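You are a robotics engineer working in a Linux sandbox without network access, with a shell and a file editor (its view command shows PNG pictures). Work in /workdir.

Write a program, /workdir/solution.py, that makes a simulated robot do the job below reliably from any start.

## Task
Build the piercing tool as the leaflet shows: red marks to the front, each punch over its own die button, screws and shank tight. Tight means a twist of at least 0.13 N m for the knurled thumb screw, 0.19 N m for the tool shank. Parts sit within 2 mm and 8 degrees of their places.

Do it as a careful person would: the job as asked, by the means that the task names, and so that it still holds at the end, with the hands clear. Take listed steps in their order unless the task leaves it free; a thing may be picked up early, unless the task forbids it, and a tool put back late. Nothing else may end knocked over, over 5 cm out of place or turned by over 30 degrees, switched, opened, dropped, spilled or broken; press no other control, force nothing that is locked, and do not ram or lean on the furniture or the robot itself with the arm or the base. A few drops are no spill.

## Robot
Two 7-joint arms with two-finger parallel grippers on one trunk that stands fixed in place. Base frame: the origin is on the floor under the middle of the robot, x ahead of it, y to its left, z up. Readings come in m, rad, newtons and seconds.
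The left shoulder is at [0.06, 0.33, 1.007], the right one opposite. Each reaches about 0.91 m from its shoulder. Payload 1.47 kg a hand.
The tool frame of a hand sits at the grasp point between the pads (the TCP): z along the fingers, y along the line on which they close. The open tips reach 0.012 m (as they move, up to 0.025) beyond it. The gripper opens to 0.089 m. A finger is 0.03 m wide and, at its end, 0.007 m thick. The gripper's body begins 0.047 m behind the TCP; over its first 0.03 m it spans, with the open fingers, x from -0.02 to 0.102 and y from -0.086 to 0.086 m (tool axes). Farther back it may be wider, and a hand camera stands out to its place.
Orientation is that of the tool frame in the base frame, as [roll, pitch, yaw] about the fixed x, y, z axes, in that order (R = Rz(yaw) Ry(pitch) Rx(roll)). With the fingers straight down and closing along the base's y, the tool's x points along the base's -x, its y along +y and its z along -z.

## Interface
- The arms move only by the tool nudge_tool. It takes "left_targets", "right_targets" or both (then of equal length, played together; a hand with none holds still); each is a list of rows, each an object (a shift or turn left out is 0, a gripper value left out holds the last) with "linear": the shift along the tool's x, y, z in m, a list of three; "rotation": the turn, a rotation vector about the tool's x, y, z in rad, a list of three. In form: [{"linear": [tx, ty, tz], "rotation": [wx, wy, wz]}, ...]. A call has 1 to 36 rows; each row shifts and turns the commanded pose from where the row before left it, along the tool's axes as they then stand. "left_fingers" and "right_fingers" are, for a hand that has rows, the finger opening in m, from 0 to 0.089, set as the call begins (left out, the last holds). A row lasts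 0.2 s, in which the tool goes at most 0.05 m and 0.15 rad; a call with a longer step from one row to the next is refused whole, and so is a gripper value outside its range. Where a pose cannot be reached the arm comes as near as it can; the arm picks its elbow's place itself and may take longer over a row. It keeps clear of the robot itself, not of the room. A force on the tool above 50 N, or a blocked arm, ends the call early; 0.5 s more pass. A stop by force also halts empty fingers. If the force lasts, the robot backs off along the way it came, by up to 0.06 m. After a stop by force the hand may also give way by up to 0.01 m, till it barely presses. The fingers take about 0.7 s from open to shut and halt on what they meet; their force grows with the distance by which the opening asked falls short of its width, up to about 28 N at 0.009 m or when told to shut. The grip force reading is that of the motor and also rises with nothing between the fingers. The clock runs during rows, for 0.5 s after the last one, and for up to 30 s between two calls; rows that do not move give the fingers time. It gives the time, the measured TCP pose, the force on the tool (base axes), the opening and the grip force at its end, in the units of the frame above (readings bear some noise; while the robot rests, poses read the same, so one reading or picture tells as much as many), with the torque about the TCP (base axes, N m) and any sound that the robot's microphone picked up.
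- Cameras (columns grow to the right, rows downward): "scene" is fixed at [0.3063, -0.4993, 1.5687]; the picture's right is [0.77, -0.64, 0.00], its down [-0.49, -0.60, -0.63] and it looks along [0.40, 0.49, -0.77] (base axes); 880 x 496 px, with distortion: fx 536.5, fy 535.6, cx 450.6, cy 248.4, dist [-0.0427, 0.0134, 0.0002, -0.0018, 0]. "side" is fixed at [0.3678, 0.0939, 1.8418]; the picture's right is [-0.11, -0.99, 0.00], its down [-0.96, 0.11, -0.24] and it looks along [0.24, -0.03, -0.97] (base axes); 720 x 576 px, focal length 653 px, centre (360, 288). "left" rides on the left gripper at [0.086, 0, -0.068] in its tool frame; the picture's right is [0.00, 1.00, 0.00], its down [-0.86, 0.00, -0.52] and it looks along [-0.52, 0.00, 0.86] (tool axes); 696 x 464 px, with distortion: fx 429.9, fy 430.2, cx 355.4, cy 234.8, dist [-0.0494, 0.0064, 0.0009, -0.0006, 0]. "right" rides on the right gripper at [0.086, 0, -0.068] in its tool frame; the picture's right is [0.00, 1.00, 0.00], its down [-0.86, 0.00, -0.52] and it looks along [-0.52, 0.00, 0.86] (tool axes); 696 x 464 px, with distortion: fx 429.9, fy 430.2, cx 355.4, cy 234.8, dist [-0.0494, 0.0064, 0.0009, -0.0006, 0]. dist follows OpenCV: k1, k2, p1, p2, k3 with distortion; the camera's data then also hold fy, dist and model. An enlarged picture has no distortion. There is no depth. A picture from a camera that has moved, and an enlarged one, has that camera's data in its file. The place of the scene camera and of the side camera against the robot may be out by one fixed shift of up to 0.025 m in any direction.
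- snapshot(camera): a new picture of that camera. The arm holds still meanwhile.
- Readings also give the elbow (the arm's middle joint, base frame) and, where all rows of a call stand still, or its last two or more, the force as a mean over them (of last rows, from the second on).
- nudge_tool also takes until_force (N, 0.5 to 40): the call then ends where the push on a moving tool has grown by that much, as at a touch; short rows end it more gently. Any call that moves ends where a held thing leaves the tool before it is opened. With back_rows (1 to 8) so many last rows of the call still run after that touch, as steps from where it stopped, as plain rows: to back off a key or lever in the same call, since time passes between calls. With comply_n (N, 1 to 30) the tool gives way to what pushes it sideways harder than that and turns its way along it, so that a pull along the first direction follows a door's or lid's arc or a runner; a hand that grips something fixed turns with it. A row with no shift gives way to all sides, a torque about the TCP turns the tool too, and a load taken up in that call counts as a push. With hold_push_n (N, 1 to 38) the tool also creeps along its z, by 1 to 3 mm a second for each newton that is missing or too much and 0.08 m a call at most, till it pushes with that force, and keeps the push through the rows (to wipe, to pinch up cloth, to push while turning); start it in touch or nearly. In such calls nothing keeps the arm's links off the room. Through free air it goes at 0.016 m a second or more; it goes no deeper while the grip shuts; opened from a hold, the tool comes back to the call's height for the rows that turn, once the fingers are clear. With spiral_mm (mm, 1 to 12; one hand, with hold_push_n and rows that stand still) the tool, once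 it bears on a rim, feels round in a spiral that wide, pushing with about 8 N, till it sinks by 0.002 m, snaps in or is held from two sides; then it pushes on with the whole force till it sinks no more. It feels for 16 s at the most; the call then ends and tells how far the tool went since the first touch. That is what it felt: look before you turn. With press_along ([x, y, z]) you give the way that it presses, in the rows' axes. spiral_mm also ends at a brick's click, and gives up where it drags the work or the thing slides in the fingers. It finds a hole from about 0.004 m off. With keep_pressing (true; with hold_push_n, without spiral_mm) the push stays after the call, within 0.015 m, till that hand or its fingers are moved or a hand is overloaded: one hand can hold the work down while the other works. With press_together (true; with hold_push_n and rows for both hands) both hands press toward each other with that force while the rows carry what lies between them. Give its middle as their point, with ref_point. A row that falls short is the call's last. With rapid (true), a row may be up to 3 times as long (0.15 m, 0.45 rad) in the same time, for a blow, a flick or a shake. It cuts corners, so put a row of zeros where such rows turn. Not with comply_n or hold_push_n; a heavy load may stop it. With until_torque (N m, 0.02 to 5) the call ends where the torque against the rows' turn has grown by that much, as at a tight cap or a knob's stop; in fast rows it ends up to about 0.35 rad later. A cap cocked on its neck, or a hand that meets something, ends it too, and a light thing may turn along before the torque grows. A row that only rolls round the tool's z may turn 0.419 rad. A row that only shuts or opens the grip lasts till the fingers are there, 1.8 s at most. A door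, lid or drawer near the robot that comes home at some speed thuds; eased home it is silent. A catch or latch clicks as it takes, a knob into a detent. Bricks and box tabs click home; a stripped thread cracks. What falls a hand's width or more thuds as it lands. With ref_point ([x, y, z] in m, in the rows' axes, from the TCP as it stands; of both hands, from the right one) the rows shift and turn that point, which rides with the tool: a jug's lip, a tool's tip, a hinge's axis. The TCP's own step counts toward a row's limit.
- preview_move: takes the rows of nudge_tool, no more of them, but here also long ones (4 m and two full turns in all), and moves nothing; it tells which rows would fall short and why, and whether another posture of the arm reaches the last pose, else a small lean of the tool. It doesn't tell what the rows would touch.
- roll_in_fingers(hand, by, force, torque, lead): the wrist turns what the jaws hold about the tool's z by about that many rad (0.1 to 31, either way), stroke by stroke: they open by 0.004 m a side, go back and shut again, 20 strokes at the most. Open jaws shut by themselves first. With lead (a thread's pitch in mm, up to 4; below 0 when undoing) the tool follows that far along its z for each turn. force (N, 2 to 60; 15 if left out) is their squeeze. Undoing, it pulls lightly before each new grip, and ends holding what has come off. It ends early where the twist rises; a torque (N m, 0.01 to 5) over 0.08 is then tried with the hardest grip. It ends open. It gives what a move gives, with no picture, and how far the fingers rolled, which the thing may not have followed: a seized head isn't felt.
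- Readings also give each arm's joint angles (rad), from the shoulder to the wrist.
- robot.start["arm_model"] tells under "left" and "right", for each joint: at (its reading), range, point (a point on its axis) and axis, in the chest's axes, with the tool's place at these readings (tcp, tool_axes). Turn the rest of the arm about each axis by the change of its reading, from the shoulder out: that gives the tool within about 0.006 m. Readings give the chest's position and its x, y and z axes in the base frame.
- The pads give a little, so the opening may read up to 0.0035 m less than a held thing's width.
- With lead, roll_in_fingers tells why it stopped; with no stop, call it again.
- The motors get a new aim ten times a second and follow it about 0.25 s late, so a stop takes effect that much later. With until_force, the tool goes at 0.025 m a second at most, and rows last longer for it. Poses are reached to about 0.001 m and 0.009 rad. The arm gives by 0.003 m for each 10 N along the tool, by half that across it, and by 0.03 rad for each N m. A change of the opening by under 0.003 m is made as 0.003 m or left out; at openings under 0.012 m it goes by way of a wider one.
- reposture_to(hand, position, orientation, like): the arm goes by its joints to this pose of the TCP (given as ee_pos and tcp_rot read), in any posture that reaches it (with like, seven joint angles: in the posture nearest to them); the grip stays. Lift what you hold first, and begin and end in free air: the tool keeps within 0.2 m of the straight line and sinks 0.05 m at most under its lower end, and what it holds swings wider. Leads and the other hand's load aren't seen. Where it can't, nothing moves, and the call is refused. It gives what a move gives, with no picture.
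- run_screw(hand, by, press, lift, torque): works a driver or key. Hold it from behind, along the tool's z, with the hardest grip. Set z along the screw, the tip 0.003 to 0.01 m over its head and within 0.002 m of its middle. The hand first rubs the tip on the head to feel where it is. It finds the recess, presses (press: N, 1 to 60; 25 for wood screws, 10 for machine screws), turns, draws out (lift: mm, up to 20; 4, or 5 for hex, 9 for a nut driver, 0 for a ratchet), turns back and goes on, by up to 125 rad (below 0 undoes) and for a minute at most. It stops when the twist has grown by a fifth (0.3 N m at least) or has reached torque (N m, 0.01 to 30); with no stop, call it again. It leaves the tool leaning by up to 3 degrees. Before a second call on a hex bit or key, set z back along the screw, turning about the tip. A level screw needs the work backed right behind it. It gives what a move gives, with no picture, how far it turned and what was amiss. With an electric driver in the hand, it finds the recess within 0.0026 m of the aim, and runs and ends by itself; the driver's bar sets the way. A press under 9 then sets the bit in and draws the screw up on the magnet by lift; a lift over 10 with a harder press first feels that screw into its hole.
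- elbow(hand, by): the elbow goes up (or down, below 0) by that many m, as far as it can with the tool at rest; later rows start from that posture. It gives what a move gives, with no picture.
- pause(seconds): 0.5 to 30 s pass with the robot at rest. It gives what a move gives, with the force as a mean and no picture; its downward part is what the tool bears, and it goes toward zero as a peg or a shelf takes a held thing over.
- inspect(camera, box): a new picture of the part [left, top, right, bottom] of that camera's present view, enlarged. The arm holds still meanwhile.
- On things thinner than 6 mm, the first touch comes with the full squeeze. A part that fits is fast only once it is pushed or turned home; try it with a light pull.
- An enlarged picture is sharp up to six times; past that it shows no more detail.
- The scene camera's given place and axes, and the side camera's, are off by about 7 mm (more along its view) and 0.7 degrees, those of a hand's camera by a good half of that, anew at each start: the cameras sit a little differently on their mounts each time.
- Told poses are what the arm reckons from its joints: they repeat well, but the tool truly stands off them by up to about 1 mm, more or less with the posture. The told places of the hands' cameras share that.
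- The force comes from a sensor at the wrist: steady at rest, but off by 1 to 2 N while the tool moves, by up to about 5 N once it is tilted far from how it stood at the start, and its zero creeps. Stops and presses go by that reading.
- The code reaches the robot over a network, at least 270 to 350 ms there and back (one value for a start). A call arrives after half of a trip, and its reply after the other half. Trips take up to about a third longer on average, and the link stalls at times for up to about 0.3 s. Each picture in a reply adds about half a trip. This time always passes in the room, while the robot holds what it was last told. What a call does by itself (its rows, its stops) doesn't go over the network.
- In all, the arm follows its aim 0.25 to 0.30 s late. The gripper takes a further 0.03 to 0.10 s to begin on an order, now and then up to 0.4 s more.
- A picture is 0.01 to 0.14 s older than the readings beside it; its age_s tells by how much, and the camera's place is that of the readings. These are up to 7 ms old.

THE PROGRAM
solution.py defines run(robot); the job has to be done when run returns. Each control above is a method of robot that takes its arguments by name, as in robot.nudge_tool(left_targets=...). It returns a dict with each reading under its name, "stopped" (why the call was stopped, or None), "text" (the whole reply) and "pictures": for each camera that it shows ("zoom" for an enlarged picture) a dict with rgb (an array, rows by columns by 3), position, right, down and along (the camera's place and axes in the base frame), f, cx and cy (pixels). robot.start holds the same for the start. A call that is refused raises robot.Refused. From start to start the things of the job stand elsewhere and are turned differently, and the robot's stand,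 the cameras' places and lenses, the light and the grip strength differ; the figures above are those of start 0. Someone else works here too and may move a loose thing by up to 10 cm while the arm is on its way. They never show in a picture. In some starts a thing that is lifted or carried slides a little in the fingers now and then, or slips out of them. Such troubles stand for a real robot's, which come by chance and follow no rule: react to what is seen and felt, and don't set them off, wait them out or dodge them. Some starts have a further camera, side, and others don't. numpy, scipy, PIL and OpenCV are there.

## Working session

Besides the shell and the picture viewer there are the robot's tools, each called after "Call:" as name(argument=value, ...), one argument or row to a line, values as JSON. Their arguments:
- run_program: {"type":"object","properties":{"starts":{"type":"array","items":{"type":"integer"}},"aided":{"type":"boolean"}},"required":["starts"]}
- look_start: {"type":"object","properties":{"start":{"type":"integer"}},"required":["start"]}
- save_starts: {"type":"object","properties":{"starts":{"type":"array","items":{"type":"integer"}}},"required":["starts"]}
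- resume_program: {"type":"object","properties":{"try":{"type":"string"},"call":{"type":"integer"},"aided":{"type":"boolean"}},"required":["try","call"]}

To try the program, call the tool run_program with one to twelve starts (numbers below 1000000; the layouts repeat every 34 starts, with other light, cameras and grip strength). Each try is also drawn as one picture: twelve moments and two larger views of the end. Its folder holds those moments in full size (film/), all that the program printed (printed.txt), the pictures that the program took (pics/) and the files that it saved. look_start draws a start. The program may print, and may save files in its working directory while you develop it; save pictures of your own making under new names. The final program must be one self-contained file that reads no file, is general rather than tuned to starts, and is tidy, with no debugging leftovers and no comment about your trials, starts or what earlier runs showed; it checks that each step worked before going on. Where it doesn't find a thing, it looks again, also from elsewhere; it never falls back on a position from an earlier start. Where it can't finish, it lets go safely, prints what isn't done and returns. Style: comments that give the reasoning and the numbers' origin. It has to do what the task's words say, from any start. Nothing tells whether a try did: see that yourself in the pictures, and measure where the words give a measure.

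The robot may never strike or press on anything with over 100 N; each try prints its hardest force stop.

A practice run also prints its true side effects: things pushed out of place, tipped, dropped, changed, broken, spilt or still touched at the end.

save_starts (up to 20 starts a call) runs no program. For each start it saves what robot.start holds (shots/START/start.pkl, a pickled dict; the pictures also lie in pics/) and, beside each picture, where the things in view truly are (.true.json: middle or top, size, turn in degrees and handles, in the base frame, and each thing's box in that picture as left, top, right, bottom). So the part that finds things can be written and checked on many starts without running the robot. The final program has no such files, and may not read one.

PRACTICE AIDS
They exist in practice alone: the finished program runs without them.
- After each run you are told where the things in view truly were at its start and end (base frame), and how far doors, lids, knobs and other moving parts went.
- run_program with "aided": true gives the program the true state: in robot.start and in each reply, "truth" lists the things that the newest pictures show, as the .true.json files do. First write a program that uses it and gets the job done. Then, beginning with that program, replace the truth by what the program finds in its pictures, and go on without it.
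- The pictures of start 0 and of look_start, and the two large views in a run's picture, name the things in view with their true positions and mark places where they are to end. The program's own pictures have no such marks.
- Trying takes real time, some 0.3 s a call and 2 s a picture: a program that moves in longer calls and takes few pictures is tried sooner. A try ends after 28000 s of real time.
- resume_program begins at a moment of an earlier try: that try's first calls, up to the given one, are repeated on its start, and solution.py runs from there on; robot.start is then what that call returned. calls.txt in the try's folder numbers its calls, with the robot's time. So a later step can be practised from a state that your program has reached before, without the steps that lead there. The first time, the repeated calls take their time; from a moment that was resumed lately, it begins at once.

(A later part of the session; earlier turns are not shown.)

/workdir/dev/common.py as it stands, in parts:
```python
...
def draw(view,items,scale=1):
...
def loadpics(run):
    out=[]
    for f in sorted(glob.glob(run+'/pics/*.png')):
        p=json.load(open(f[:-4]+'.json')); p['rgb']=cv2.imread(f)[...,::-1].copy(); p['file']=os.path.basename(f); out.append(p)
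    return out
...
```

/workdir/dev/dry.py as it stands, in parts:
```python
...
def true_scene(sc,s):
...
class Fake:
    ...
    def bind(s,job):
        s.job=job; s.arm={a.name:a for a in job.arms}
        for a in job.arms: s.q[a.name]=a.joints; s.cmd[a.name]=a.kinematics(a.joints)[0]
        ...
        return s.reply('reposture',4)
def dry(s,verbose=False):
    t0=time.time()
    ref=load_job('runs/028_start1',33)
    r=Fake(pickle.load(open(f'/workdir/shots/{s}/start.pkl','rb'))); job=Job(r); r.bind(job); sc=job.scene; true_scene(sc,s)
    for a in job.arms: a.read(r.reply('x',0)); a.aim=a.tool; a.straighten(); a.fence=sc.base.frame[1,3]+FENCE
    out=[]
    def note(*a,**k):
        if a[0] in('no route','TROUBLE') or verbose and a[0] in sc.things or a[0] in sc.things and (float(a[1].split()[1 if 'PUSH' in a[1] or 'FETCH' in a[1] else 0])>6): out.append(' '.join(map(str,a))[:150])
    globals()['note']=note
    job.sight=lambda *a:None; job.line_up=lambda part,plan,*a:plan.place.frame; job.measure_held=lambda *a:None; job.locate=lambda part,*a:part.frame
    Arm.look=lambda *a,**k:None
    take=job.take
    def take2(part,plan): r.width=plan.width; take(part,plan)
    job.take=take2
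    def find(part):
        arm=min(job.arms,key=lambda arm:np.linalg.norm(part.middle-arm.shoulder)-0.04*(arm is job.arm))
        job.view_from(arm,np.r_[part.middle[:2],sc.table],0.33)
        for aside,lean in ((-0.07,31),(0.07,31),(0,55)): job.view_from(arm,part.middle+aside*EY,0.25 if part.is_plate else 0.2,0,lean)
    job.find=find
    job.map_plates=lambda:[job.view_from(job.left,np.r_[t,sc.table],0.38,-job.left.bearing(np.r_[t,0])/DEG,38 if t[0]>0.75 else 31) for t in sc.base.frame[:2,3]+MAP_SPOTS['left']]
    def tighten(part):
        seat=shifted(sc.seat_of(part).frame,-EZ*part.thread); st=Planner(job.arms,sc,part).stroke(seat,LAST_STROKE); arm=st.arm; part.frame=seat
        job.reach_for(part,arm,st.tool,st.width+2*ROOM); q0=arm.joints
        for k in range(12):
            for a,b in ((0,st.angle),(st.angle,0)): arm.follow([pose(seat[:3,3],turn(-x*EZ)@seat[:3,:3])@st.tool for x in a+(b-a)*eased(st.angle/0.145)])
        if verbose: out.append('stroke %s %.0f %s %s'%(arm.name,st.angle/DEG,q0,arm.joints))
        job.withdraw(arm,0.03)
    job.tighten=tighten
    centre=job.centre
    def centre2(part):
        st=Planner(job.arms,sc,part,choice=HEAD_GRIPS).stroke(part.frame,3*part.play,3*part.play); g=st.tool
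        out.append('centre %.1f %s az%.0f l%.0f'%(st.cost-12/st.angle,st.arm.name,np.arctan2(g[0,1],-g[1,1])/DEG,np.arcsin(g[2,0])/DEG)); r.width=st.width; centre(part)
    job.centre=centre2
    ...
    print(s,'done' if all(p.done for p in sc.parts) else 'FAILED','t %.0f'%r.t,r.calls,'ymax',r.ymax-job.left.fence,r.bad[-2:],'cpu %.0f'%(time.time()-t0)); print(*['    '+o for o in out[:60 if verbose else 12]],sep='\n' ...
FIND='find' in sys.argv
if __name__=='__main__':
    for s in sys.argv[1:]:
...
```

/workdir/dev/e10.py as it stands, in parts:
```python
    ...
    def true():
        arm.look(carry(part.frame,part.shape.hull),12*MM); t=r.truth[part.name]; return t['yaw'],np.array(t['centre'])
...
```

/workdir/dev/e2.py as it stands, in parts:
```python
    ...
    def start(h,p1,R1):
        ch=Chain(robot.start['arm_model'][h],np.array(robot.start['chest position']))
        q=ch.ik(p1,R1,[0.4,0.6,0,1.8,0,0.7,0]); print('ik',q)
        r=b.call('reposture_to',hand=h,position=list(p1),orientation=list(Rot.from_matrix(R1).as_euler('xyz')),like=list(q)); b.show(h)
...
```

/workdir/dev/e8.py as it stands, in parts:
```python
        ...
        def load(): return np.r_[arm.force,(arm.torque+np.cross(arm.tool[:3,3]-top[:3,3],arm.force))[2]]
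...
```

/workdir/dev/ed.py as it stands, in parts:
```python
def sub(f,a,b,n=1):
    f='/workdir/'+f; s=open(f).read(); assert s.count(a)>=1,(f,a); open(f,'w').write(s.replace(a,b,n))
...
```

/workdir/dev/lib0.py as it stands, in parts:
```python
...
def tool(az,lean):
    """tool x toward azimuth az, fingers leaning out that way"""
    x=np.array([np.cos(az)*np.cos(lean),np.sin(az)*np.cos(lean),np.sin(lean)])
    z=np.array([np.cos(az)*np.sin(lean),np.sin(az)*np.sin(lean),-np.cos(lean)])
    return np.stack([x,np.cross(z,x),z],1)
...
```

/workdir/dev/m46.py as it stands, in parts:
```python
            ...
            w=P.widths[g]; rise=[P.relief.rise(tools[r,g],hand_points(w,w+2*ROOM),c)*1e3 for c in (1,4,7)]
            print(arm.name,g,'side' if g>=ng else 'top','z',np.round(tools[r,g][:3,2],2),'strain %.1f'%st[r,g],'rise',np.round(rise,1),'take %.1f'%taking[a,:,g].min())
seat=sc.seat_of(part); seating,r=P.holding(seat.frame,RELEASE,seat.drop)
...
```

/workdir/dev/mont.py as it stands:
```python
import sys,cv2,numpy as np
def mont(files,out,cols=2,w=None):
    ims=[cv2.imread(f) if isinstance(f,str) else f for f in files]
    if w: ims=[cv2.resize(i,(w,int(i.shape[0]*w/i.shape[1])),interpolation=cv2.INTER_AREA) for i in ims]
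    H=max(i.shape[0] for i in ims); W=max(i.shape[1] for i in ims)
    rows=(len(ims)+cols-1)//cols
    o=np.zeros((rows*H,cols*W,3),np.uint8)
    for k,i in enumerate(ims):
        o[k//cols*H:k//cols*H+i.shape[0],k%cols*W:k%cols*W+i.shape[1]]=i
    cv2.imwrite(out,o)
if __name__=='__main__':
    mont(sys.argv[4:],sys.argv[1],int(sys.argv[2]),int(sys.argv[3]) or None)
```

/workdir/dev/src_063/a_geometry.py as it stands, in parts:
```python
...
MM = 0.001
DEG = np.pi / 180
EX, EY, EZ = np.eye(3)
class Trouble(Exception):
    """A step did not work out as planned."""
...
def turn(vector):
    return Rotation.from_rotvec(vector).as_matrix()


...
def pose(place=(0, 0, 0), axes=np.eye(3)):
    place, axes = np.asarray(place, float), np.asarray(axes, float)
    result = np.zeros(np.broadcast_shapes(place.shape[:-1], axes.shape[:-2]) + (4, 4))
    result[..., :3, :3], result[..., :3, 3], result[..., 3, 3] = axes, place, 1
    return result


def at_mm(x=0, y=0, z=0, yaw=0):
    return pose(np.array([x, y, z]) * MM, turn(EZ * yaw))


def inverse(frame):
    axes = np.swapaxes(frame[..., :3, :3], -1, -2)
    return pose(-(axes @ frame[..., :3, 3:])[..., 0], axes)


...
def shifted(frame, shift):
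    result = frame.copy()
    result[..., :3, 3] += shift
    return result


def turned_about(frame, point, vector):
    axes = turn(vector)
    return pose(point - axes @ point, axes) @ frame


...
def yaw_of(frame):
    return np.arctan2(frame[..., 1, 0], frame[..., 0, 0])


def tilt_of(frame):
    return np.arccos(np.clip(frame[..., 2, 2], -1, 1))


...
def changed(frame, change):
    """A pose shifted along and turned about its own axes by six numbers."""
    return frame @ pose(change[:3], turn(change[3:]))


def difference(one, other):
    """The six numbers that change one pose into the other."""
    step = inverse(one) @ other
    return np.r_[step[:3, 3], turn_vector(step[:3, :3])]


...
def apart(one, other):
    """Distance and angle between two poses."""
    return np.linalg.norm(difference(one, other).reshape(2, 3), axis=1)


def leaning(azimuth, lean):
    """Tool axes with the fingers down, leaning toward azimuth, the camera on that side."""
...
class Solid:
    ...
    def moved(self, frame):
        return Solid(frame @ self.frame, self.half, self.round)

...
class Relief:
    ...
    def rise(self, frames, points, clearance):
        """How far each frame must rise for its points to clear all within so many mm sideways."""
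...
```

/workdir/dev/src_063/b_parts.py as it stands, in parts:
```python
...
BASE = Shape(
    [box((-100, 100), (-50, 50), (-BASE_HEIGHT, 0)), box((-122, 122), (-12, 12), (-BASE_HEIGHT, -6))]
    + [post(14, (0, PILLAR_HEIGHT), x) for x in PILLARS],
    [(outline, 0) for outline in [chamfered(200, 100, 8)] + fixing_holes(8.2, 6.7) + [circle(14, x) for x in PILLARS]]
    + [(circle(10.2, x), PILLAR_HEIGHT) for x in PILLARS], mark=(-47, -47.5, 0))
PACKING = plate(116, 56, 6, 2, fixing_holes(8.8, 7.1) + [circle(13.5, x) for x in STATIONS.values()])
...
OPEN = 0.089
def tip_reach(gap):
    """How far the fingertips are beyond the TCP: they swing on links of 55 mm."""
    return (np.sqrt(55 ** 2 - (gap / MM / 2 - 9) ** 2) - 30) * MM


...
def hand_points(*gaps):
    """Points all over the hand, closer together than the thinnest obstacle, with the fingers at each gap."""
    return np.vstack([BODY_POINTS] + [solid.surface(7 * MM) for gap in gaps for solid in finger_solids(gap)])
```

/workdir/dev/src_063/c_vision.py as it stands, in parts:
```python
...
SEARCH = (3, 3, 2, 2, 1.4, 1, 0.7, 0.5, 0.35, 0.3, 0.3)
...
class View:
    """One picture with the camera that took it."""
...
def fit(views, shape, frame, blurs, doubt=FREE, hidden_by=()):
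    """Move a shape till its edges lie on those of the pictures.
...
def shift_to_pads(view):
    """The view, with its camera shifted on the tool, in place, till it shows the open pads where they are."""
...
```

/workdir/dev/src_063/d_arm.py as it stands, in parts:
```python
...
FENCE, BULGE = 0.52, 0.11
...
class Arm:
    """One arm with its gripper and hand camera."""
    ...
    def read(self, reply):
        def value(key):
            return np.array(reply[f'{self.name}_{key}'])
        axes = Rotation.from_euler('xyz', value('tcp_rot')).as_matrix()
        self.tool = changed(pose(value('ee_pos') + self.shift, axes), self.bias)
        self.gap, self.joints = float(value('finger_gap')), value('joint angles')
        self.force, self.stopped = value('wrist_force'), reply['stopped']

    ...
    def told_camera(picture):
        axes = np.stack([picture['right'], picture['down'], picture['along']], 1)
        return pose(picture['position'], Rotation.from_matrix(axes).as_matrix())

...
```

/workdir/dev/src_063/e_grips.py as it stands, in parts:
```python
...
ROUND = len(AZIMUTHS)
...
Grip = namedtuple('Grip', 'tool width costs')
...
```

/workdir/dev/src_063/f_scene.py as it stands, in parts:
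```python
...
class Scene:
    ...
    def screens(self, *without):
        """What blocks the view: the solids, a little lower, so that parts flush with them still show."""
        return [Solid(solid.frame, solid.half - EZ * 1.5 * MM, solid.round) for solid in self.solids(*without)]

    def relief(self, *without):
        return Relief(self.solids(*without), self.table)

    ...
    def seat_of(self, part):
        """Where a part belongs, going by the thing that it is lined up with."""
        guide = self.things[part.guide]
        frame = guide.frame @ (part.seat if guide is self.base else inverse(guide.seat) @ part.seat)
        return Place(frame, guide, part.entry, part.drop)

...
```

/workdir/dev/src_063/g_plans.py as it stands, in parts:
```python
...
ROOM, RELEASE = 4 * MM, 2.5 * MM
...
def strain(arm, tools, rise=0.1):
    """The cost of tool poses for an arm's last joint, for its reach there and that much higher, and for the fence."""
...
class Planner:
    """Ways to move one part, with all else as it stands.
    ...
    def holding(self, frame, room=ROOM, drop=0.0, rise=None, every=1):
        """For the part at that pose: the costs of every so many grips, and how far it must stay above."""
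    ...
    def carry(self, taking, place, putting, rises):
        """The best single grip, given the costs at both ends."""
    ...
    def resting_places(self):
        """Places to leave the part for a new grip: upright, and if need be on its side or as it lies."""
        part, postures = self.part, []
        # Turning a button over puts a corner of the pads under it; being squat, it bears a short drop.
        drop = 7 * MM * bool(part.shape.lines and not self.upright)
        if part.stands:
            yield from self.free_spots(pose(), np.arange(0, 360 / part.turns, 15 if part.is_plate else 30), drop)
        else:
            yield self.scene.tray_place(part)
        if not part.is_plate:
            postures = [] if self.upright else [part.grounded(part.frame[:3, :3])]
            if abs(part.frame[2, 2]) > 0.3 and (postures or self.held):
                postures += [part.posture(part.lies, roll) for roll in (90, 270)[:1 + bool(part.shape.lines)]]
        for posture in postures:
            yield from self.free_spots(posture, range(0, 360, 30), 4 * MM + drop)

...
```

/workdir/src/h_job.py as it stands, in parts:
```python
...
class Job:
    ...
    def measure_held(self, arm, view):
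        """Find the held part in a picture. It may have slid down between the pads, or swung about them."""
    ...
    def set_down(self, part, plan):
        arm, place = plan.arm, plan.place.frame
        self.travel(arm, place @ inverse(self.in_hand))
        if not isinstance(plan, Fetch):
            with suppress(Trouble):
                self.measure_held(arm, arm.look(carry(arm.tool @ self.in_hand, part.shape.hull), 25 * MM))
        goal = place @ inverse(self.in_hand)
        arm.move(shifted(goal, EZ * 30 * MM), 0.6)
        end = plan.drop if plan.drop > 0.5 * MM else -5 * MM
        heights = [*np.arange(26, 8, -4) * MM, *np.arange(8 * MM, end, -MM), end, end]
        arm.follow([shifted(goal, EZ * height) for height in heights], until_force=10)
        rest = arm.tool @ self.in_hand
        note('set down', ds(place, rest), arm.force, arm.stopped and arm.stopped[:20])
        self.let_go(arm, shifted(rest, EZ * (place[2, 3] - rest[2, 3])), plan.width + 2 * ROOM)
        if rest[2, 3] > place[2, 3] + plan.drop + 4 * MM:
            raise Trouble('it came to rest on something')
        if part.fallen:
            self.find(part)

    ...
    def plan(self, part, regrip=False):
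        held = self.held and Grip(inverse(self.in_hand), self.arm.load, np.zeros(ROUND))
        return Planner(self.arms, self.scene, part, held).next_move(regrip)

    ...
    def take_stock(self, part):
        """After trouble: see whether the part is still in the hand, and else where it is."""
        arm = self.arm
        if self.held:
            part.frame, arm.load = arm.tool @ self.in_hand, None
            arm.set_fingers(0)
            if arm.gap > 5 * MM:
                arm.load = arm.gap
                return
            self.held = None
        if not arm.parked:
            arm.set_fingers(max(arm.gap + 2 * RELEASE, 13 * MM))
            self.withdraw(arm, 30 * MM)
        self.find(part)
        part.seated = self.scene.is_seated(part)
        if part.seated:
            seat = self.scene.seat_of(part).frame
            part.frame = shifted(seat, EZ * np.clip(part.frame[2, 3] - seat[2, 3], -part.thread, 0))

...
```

```bash
cd /workdir; cat > dev/m88.py <<'EOF'
import sys; sys.argv=['x']
exec(open('/workdir/dev/dry.py').read().split("FIND='find'")[0])
s=20
r=Fake(pickle.load(open(f'/workdir/shots/{s}/start.pkl','rb'))); job=Job(r); r.bind(job); sc=job.scene
arm=job.left
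P={p['file'][:3]:p for p in loadpics('runs/063_start20')}
def view(k,gap): return View(P[k],arm.told_camera(P[k])@inverse(arm.told_mount),arm.mount,gap)
shift_to_pads(view('109',OPEN))
v1,v2=view('131',0.056),view('139',0.056)
sc.table=0.7392; sc.base.frame=pose([0.7107,0.03,0.7612],turn(-EZ*np.pi/2))
part=sc.things['packing plate']
for p in sc.parts[:2]: p.frame=sc.seat_of(p).frame
best=max((fit([v1],PACKING,pose([0.711,0.03+y,0.85+z],turn(-EZ*np.pi/2)),SEARCH,(0.01,)*3+(0.03,)*3,sc.screens(part)) for y in(-.02,-.01,0,.01,.02) for z in (-0.02,-.01,0,.01,.02,.03)),key=lambda f:f.surplus)
print(best.frame[:3,3],best.support,tilt_of(best.frame)/DEG); in_hand=inverse(v1.tool)@best.frame; print('tool in part',inverse(in_hand)[:3,3]*1e3)
b=max((fit([v1,v2],BASE,sc.base.frame@at_mm(x,y),SEARCH,(0.005,)*3+(0.02,)*3,[s.moved(best.frame) for s in PACKING.solids]) for x in(-4,0,4) for y in (-3,0,3)),key=lambda f:f.surplus); print('base',b.frame[:3,3],b.support)
sc.base.frame=b.frame
def note(*a,**k): print(*a)
def ds(a,b): d=difference(a,b); return '%s %s'%(np.round(d[:3]*1e3,2),np.round(d[3:]/DEG,2))
arm.gap=0.056; ims=[]
for dx,dy in ((0,0),(1,0),(-1,0),(0,1),(0,-1),(2,0),(-2,0)):
    sc.base.frame=b.frame@at_mm(dx,dy)
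    job.held,job.in_hand=part,in_hand
    job.measure_held(arm,v2)
    if dx==dy==0: ims+=[draw(v2,[(PACKING,v2.tool@in_hand,sc.screens(part))]),draw(v2,[(PACKING,part.frame,sc.screens(part))])]
cv2.imwrite('/tmp/m.png',np.hstack(ims))
EOF
OMP_NUM_THREADS=1 python3 dev/m88.py
```

```text
[0.71  0.029 0.851] 0.8155121887395761 0.19867342173154706
tool in part [-15.704   0.316  19.594]
base [0.71  0.03  0.761] 0.7530347773635352
held [ 0.38  0.14 -6.41] [0.02 5.26 0.12] 0.53
held [ 0.39  0.15 -6.44] [0.03 5.27 0.11] 0.52
held [ 0.22  0.13 -6.61] [0.05 5.68 0.1 ] 0.52
held [ 0.54  0.24 -6.38] [0.04 5.03 0.2 ] 0.61
held [ 0.05  0.05 -6.51] [0.05 5.72 0.06] 0.47
held [ 0.23  0.14 -6.62] [0.05 5.69 0.11] 0.52
held [ 0.06  0.07 -6.52] [0.05 5.73 0.08] 0.51
```

View /tmp/m.png

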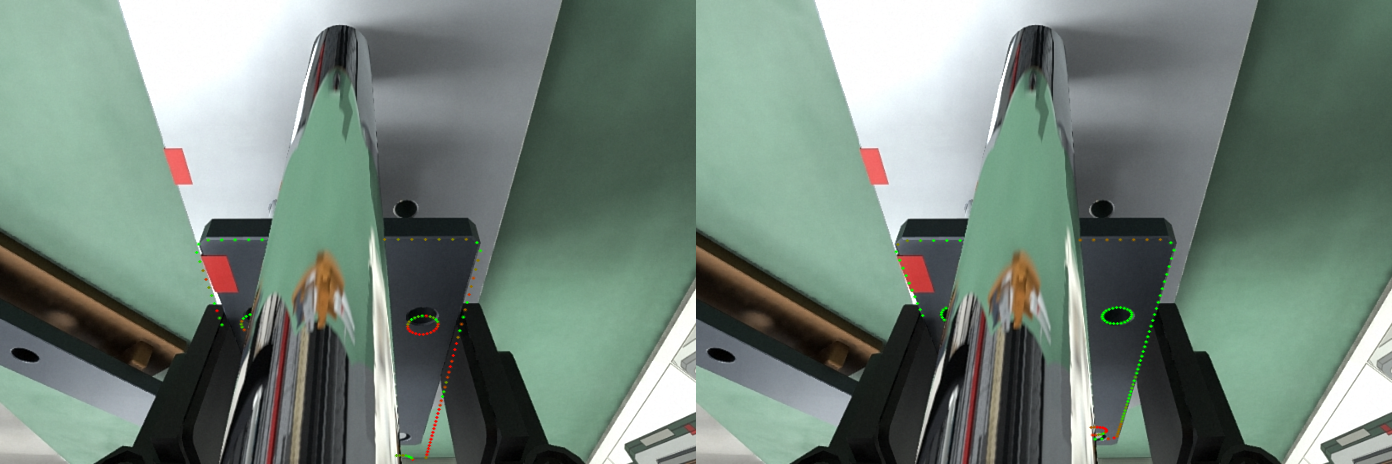

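```bash
cd /workdir; python3 - <<'EOF'
import pickle,numpy as np,json,glob
L=pickle.load(open('dev/layouts.pkl','rb')); print(type(L),len(L),L[0].keys() if hasattr(L[0],'keys') else '')
T={}
for f in glob.glob('shots/20/pics/*.true.json'):
    for t in json.load(open(f))['things']: T.setdefault(t['name'],t)
print({k:(v['centre'],v['yaw']) for k,v in T.items() if 'leaf' in k or 'base' in k or 'rest' in k or 'shoe' in k}); print(list(T))
print(L[0]['leaflet'],L[3]['leaflet'])
EOF
grep -l layouts.pkl dev/*.py
```

```text
<class 'dict'> 17 dict_keys(['base', 'leaflet'])
{}
['packing plate', 'die plate', 'stripper plate', 'punch holder', 'backing plate', 'round die button', 'round punch', 'square die button', 'square punch', 'oblong die button', 'oblong punch', 'triangular die button', 'triangular punch', 'dowel pin', 'die spring']
[[ 0.06104854  0.9981348   0.          0.9025    ]
 [-0.9981348   0.06104854  0.         -0.0595    ]
 [ 0.          0.          1.          0.744     ]
 [ 0.          0.          0.          1.        ]] [[ 0.1391731   0.99026807  0.          0.9365    ]
 [-0.99026807  0.1391731   0.          0.0225    ]
 [ 0.          0.          1.          0.744     ]
 [ 0.          0.          0.          1.        ]]
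dev/dry.py
dev/m28.py
dev/m45.py
```

```bash
cd /workdir; python3 - <<'EOF'
exec(open('/workdir/dev/common.py').read())
L=pickle.load(open('dev/layouts.pkl','rb'))
for s,y in {17:0.03,18:-0.07,19:-0.07,20:0.03,21:0.03}.items():
    # the leaflet is only put about right here
    L[s]={'base':pose([0.7107,y,0.7612],turn(-EZ*np.pi/2)),'leaflet':pose([0.97 if s!=19 else 0.95,y-0.05,0.744],turn(-EZ*np.pi/2))}
pickle.dump(L,open('dev/layouts.pkl','wb'))
EOF
cat > dev/m89.py <<'EOF'
import sys; sys.argv=['x']
exec(open('/workdir/dev/dry.py').read().split("FIND='find'")[0])
s=20
r=Fake(pickle.load(open(f'/workdir/shots/{s}/start.pkl','rb'))); job=Job(r); r.bind(job); sc=job.scene; true_scene(sc,s)
for a in job.arms: a.fence=sc.base.frame[1,3]+FENCE
arm=job.left; part=sc.things['packing plate']
for p in sc.parts[:2]: p.frame=sc.seat_of(p).frame
P=json.load(open('runs/063_start20/pics/139_left.json')); tool=arm.told_camera(P)@inverse(arm.told_mount)
g=pose(np.array([-15.7,0.3,19.6])*MM,leaning(np.pi,-10*DEG)); fr=tool@inverse(g); print(fr)
fr=changed(fr,np.r_[0.4*MM,0,-6.4*MM,0,5.3*DEG,0]); part.frame=fr; g=inverse(fr)@tool; print('lean',np.arcsin(g[2,0])/DEG,g[:3,3]*1e3)
arm.load=0.056; held=Grip(g,0.056,np.zeros(ROUND))
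pl=Planner(job.arms,sc,part,held)
places=list(pl.resting_places()); print(len(places))
for pc in places:
    t=pc.frame@g; c,ri=pl.holding(pc.frame,ROOM,pc.drop)
    print(np.round(pc.frame[:3,3]*1e3),round(yaw_of(pc.frame)/DEG),'strain %.1f'%strain(arm,t),'rise',[round(float(pl.relief.rise(t,hand_points(0.056,0.064),k))*1e3,1) for k in (1,4)],c[1,0,-1])
EOF
OMP_NUM_THREADS=1 python3 dev/m89.py
```

```text
[[ 0.002  1.    -0.002  0.71 ]
 [-1.     0.002 -0.001  0.03 ]
 [-0.001  0.002  1.     0.799]
 [ 0.     0.     0.     1.   ]]
lean -15.299999999999992 [-18.433   0.3    24.402]
96
[556. 290. 739.] 0 strain inf rise [0.7, 0.7] inf
[556. 200. 739.] 0 strain inf rise [0.7, 0.7] inf
[556. 120. 739.] 0 strain 5.3 rise [3.6, 13.5] inf
[ 686. -140.  739.] 0 strain inf rise [1.6, 17.6] inf
[566. 280. 739.] 15 strain 5.7 rise [0.7, 0.7] inf
[566. 200. 739.] 15 strain 4.3 rise [0.7, 0.7] inf
[566. 130. 739.] 15 strain 3.5 rise [0.7, 0.7] inf
[606. 160. 739.] 15 strain 4.0 rise [0.7, 0.7] inf
[566. 270. 739.] 30 strain 3.4 rise [0.7, 0.7] inf
[566. 200. 739.] 30 strain 2.6 rise [0.7, 0.7] inf
[566. 140. 739.] 30 strain 2.1 rise [0.7, 0.7] inf
[616. 160. 739.] 30 strain 2.5 rise [0.7, 0.7] inf
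[566. 260. 739.] 45 strain 1.9 rise [0.7, 0.7] inf
[566. 200. 739.] 45 strain 1.5 rise [0.7, 0.7] inf
[566. 140. 739.] 45 strain 1.2 rise [0.7, 0.7] inf
[616. 150. 739.] 45 strain 1.4 rise [0.7, 0.7] inf
[556. 260. 739.] 60 strain 1.1 rise [0.7, 0.7] inf
[556. 200. 739.] 60 strain 0.8 rise [0.7, 0.7] inf
[556. 140. 739.] 60 strain 0.7 rise [0.7, 0.7] inf
[606. 120. 739.] 60 strain 0.7 rise [0.7, 0.7] inf
[546. 270. 739.] 75 strain 0.6 rise [0.7, 0.7] inf
[546. 200. 739.] 75 strain 0.4 rise [0.7, 0.7] inf
[546. 140. 739.] 75 strain 0.3 rise [0.7, 0.7] inf
[596. 110. 739.] 75 strain 0.3 rise [0.7, 0.7] inf
[526. 270. 739.] 90 strain 0.3 rise [0.7, 0.7] inf
[526. 200. 739.] 90 strain 0.2 rise [0.7, 0.7] inf
[526. 150. 739.] 90 strain 0.1 rise [0.7, 0.7] inf
[ 526. -110.  739.] 90 strain 2.4 rise [0.7, 0.7] inf
[546. 260. 739.] 105 strain 0.1 rise [0.7, 0.7] inf
[546. 200. 739.] 105 strain 0.1 rise [0.7, 0.7] inf
[546. 150. 739.] 105 strain 0.1 rise [0.7, 0.7] inf
[596.  90. 739.] 105 strain 0.0 rise [0.7, 0.7] inf
[556. 260. 739.] 120 strain 0.0 rise [0.7, 0.7] inf
[556. 200. 739.] 120 strain 0.0 rise [0.7, 0.7] inf
[556. 120. 739.] 120 strain 0.0 rise [0.7, 13.5] inf
[586. 160. 739.] 120 strain 0.0 rise [0.7, 0.7] inf
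[566. 270. 739.] 135 strain 0.0 rise [0.7, 0.7] inf
[566. 200. 739.] 135 strain 0.0 rise [0.7, 0.7] inf
[566. 100. 739.] 135 strain 0.0 rise [2.0, 19.6] inf
[566. 150. 739.] 135 strain 0.0 rise [0.7, 0.7] inf
[566. 280. 739.] 150 strain 0.0 rise [0.7, 0.7] inf
[566. 200. 739.] 150 strain 0.0 rise [0.7, 0.7] inf
[566. 100. 739.] 150 strain 0.0 rise [0.7, 0.7] inf
[566. 150. 739.] 150 strain 0.0 rise [0.7, 0.7] inf
[566. 290. 739.] 165 strain 0.0 rise [0.7, 0.7] inf
[566. 200. 739.] 165 strain 0.0 rise [0.7, 0.7] inf
[566. 110. 739.] 165 strain 0.0 rise [2.7, 2.7] inf
[ 566. -130.  739.] 165 strain inf rise [2.0, 19.6] inf
[556. 290. 739.] 180 strain 0.0 rise [0.7, 1.2] inf
[556. 200. 739.] 180 strain 0.0 rise [0.7, 0.7] inf
[556. 120. 739.] 180 strain 0.0 rise [19.5, 38.8] inf
[ 686. -140.  739.] 180 strain inf rise [1.6, 17.6] inf
[566. 280. 739.] -165 strain 0.0 rise [0.7, 0.7] inf
[566. 200. 739.] -165 strain 0.0 rise [0.7, 0.7] inf
[566. 130. 739.] -165 strain 0.0 rise [0.7, 0.7] inf
[606. 160. 739.] -165 strain 0.0 rise [0.7, 0.7] inf
[566. 270. 739.] -150 strain 0.0 rise [0.7, 0.7] inf
[566. 200. 739.] -150 strain 0.0 rise [0.7, 0.7] inf
[566. 140. 739.] -150 strain 0.0 rise [0.7, 0.7] inf
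[616. 160. 739.] -150 strain 0.0 rise [0.7, 15.6] inf
[566. 260. 739.] -135 strain 0.0 rise [0.7, 0.7] inf
[566. 200. 739.] -135 strain 0.1 rise [0.7, 0.7] inf
[566. 140. 739.] -135 strain 0.1 rise [0.7, 0.7] inf
[616. 150. 739.] -135 strain 0.1 rise [13.9, 15.6] inf
[556. 260. 739.] -120 strain 0.1 rise [0.7, 0.7] inf
[556. 200. 739.] -120 strain 0.2 rise [0.7, 0.7] inf
[556. 140. 739.] -120 strain 0.3 rise [0.7, 0.7] inf
[606. 120. 739.] -120 strain 0.3 rise [0.7, 15.6] inf
[546. 270. 739.] -105 strain 0.3 rise [0.7, 0.7] inf
[546. 200. 739.] -105 strain 0.4 rise [0.7, 0.7] inf
[546. 140. 739.] -105 strain 0.6 rise [0.7, 0.7] inf
[596. 110. 739.] -105 strain 0.6 rise [0.7, 0.7] inf
[526. 270. 739.] -90 strain 0.6 rise [0.7, 0.7] inf
[526. 200. 739.] -90 strain 0.8 rise [0.7, 0.7] inf
[526. 150. 739.] -90 strain 1.0 rise [0.7, 0.7] inf
[ 526. -110.  739.] -90 strain 2.5 rise [0.7, 0.7] inf
[546. 260. 739.] -75 strain 1.1 rise [0.7, 0.7] inf
[546. 200. 739.] -75 strain 1.5 rise [0.7, 0.7] inf
[546. 150. 739.] -75 strain 1.8 rise [0.7, 0.7] inf
[596.  90. 739.] -75 strain 2.2 rise [0.7, 0.7] inf
[556. 260. 739.] -60 strain 2.0 rise [0.7, 0.7] inf
[556. 200. 739.] -60 strain 2.5 rise [0.7, 0.7] inf
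[556. 120. 739.] -60 strain 3.4 rise [0.7, 0.7] inf
[586. 160. 739.] -60 strain 2.9 rise [0.7, 0.7] inf
[566. 270. 739.] -45 strain 3.2 rise [0.7, 0.7] inf
[566. 200. 739.] -45 strain 4.2 rise [0.7, 0.7] inf
[566. 100. 739.] -45 strain 5.8 rise [0.7, 16.1] inf
[566. 150. 739.] -45 strain 4.9 rise [0.7, 0.7] inf
[566. 280. 739.] -30 strain 5.1 rise [0.7, 0.7] inf
[566. 200. 739.] -30 strain inf rise [0.7, 0.7] inf
[566. 100. 739.] -30 strain inf rise [17.9, 19.6] inf
[566. 150. 739.] -30 strain inf rise [0.7, 0.7] inf
[566. 290. 739.] -15 strain inf rise [4.2, 4.2] inf
[566. 200. 739.] -15 strain inf rise [0.7, 0.7] inf
[566. 110. 739.] -15 strain inf rise [3.6, 19.6] inf
[ 566. -130.  739.] -15 strain 4.8 rise [0.7, 0.7] inf
```

```bash
cd /workdir; python3 - <<'EOF'
exec(open('dev/ed.py').read())
sub('src/g_plans.py',"""        # Turning a button over puts a corner of the pads under it; being squat, it bears a short drop.
        drop = 7 * MM * bool(part.shape.lines and not self.upright)
""","""        # The pads may reach below a button that is turned over, and below a plate in a grip
        # that was not chosen for the table. Being squat, these bear a short drop.
        drop = 7 * MM * bool(part.shape.lines and not self.upright) + 12 * MM * bool(part.is_plate and self.held)
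""")
sub('src/g_plans.py',"""range(0, 360, 30), 4 * MM + drop)""","""range(0, 360, 30), (10 if self.held else 4) * MM + drop)""")
sub('src/h_job.py',"""        heights = [*np.arange(26, 8, -4) * MM, *np.arange(8 * MM, end, -MM), end, end]
""","""        heights = [*np.arange(26 * MM, max(end, 8 * MM), -4 * MM), *np.arange(8 * MM, end, -MM), end, end]
""")
sub('src/h_job.py',"""            self.held = None
        if not arm.parked:""","""            self.held = None
            if self.troubles == 1:
                # One slip says nothing against a grip.
                arm.tried.clear()
        if not arm.parked:""")
s=open('dev/dry.py').read()
s=s.replace("def dry(s,verbose=False):","def dry(s,verbose=False,seed=0):")
s=s.replace("""    Arm.look=lambda *a,**k:None
""","""    Arm.look=lambda *a,**k:None
    if SLIDES:
        rng=np.random.default_rng(100*SLIDES+s); left={}
        def line_up(part,plan,*a):
            if left.setdefault(part.name,int(rng.integers(1,3)))>0 and rng.random()<0.7:
                left[part.name]-=1; arm=plan.arm; was=arm.tool@job.in_hand; pinch=carry(arm.tool,EZ*(tip_reach(arm.gap)-4*MM))
                sw=rng.choice([0,1,1])*rng.uniform(-16,16); sl=rng.choice([0,1,1])*rng.uniform(0,9)
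                now=shifted(turned_about(was,pinch,sw*DEG*arm.tool[:3,1]),-EZ*sl*MM); part.frame,job.in_hand=now,inverse(arm.tool)@now; job.last=(part.name,round(sw),round(sl))
            if np.any(apart(job.in_hand,inverse(plan.tool))>(4*MM,5*DEG)): raise Trouble('moved')
            return plan.place.frame
        job.line_up=line_up
""")
s=s.replace("FIND='find' in sys.argv","FIND='find' in sys.argv\nSLIDES=max([int(a[5:]) for a in sys.argv if a.startswith('slide')]+[0])")
s=s.replace("""        if a[0] in('no route','TROUBLE') or""","""        if SLIDES:
            if a[0]=='TROUBLE' and str(a[2])!='moved': out.append('%s %s %s'%(a[1],a[2],getattr(job,'last','')))
        elif a[0] in('no route','TROUBLE') or""")
s=s.replace("out.append('centre","SLIDES or out.append('centre")
open('dev/dry.py','w').write(s)
EOF
cat > dev/dryall.sh <<'EOF'
#!/bin/bash
# usage: dryall.sh [options]; dry runs on all seen layouts, two at a time
cd /workdir; export OMP_NUM_THREADS=1 OPENBLAS_NUM_THREADS=1; N=$(ls shots | sort -n)
python3 dev/dry.py $(echo "$N" | awk '$1%2==0') "$@" > /tmp/dryA.txt 2>&1 &
python3 dev/dry.py $(echo "$N" | awk '$1%2==1') "$@" > /tmp/dryB.txt 2>&1; wait
cat /tmp/dryA.txt /tmp/dryB.txt | grep -v "^[a-z ]*: " | grep -v "^$" | sed 's/{.*}//' | uniq -c | cut -c4-150
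EOF
timeout 570 dev/dryall.sh slide1
```

```text
   1 0 done t 1266  ymax [-0.12 -0.15] [] cpu 31
   1 2 done t 1164  ymax [-0.11 -0.13] [] cpu 25
   1     right dowel pin no hand can get at it ('right dowel pin', 16, 8)
   1 4 FAILED t 68  ymax [-0.33 -0.32] [] cpu 5
   7     right dowel pin no hand can get at it ('right dowel pin', 10, 2)
   1 6 done t 1154  ymax [-0.11 -0.17] [] cpu 22
   1 8 FAILED t 1147  ymax [-0.2 -0.2] [] cpu 36
   6     oblong punch no hand can get at it ('oblong punch', -7, 0)
   1 10 done t 1301  ymax [-0.19 -0.14] [] cpu 30
   1 12 done t 1191  ymax [-0.11 -0.13] [] cpu 28
   1 14 done t 1248  ymax [-0.11 -0.14] [] cpu 28
   1     round punch no hand can get at it ('round punch', 12, 0)
   1 16 done t 1144  ymax [-0.14 -0.16] [] cpu 20
   1 18 done t 1451  ymax [-0.11 -0.12] [] cpu 31
   1 20 done t 1219  ymax [-0.11 -0.13] [] cpu 22
   1 1 done t 1392  ymax [-0.12 -0.16] [] cpu 32
   1 3 done t 1249  ymax [-0.12 -0.12] [] cpu 26
   1 5 done t 1327  ymax [-0.13 -0.15] [] cpu 33
   1 7 done t 1215  ymax [-0.12 -0.18] [] cpu 24
   1 9 done t 1231  ymax [-0.12 -0.14] [] cpu 30
   1 Traceback (most recent call last):
   1   File "/workdir/dev/dry.py", line 122, in <module>
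   1     if s.isdigit(): dry(int(s),'v' in sys.argv)
   1                     ~~~^^^^^^^^^^^^^^^^^^^^^^^^
   1   File "/workdir/dev/dry.py", line 114, in dry
   1     if not job.fit_part(part): break
   1            ~~~~~~~~~~~~^^^^^^
   1   File "solution_src", line 2448, in fit_part
   1   File "solution_src", line 2402, in advance
   1   File "solution_src", line 2239, in insert
   1   File "solution_src", line 2224, in hover
   1   File "solution_src", line 1049, in settle
   1   File "h", line 82, in follow
   1     now=shifted(turned_about(was,pinch,sw*DEG*arm.tool[:3,1]),-EZ*sl*MM); part.frame,job.in_hand=now,inverse(arm.tool)@now; job.last=(part.nam
   1     ^^^^^^^^^^^^^^^^^^^^^^^^^^
   1   File "solution_src", line 1019, in follow
   1   File "/workdir/dev/dry.py", line 48, in nudge_tool
   1     assert np.linalg.norm(r['linear'])<=0.05 and np.linalg.norm(r['rotation'])<=0.15,r
   1            ^^^^^^^^^^^^^^^^^^^^^^^^^^^^^^^^^^^^^^^^^^^^^^^^^^^^^^^^^^^^^^^^^^^^^^^^^
   1 AssertionError: 
```

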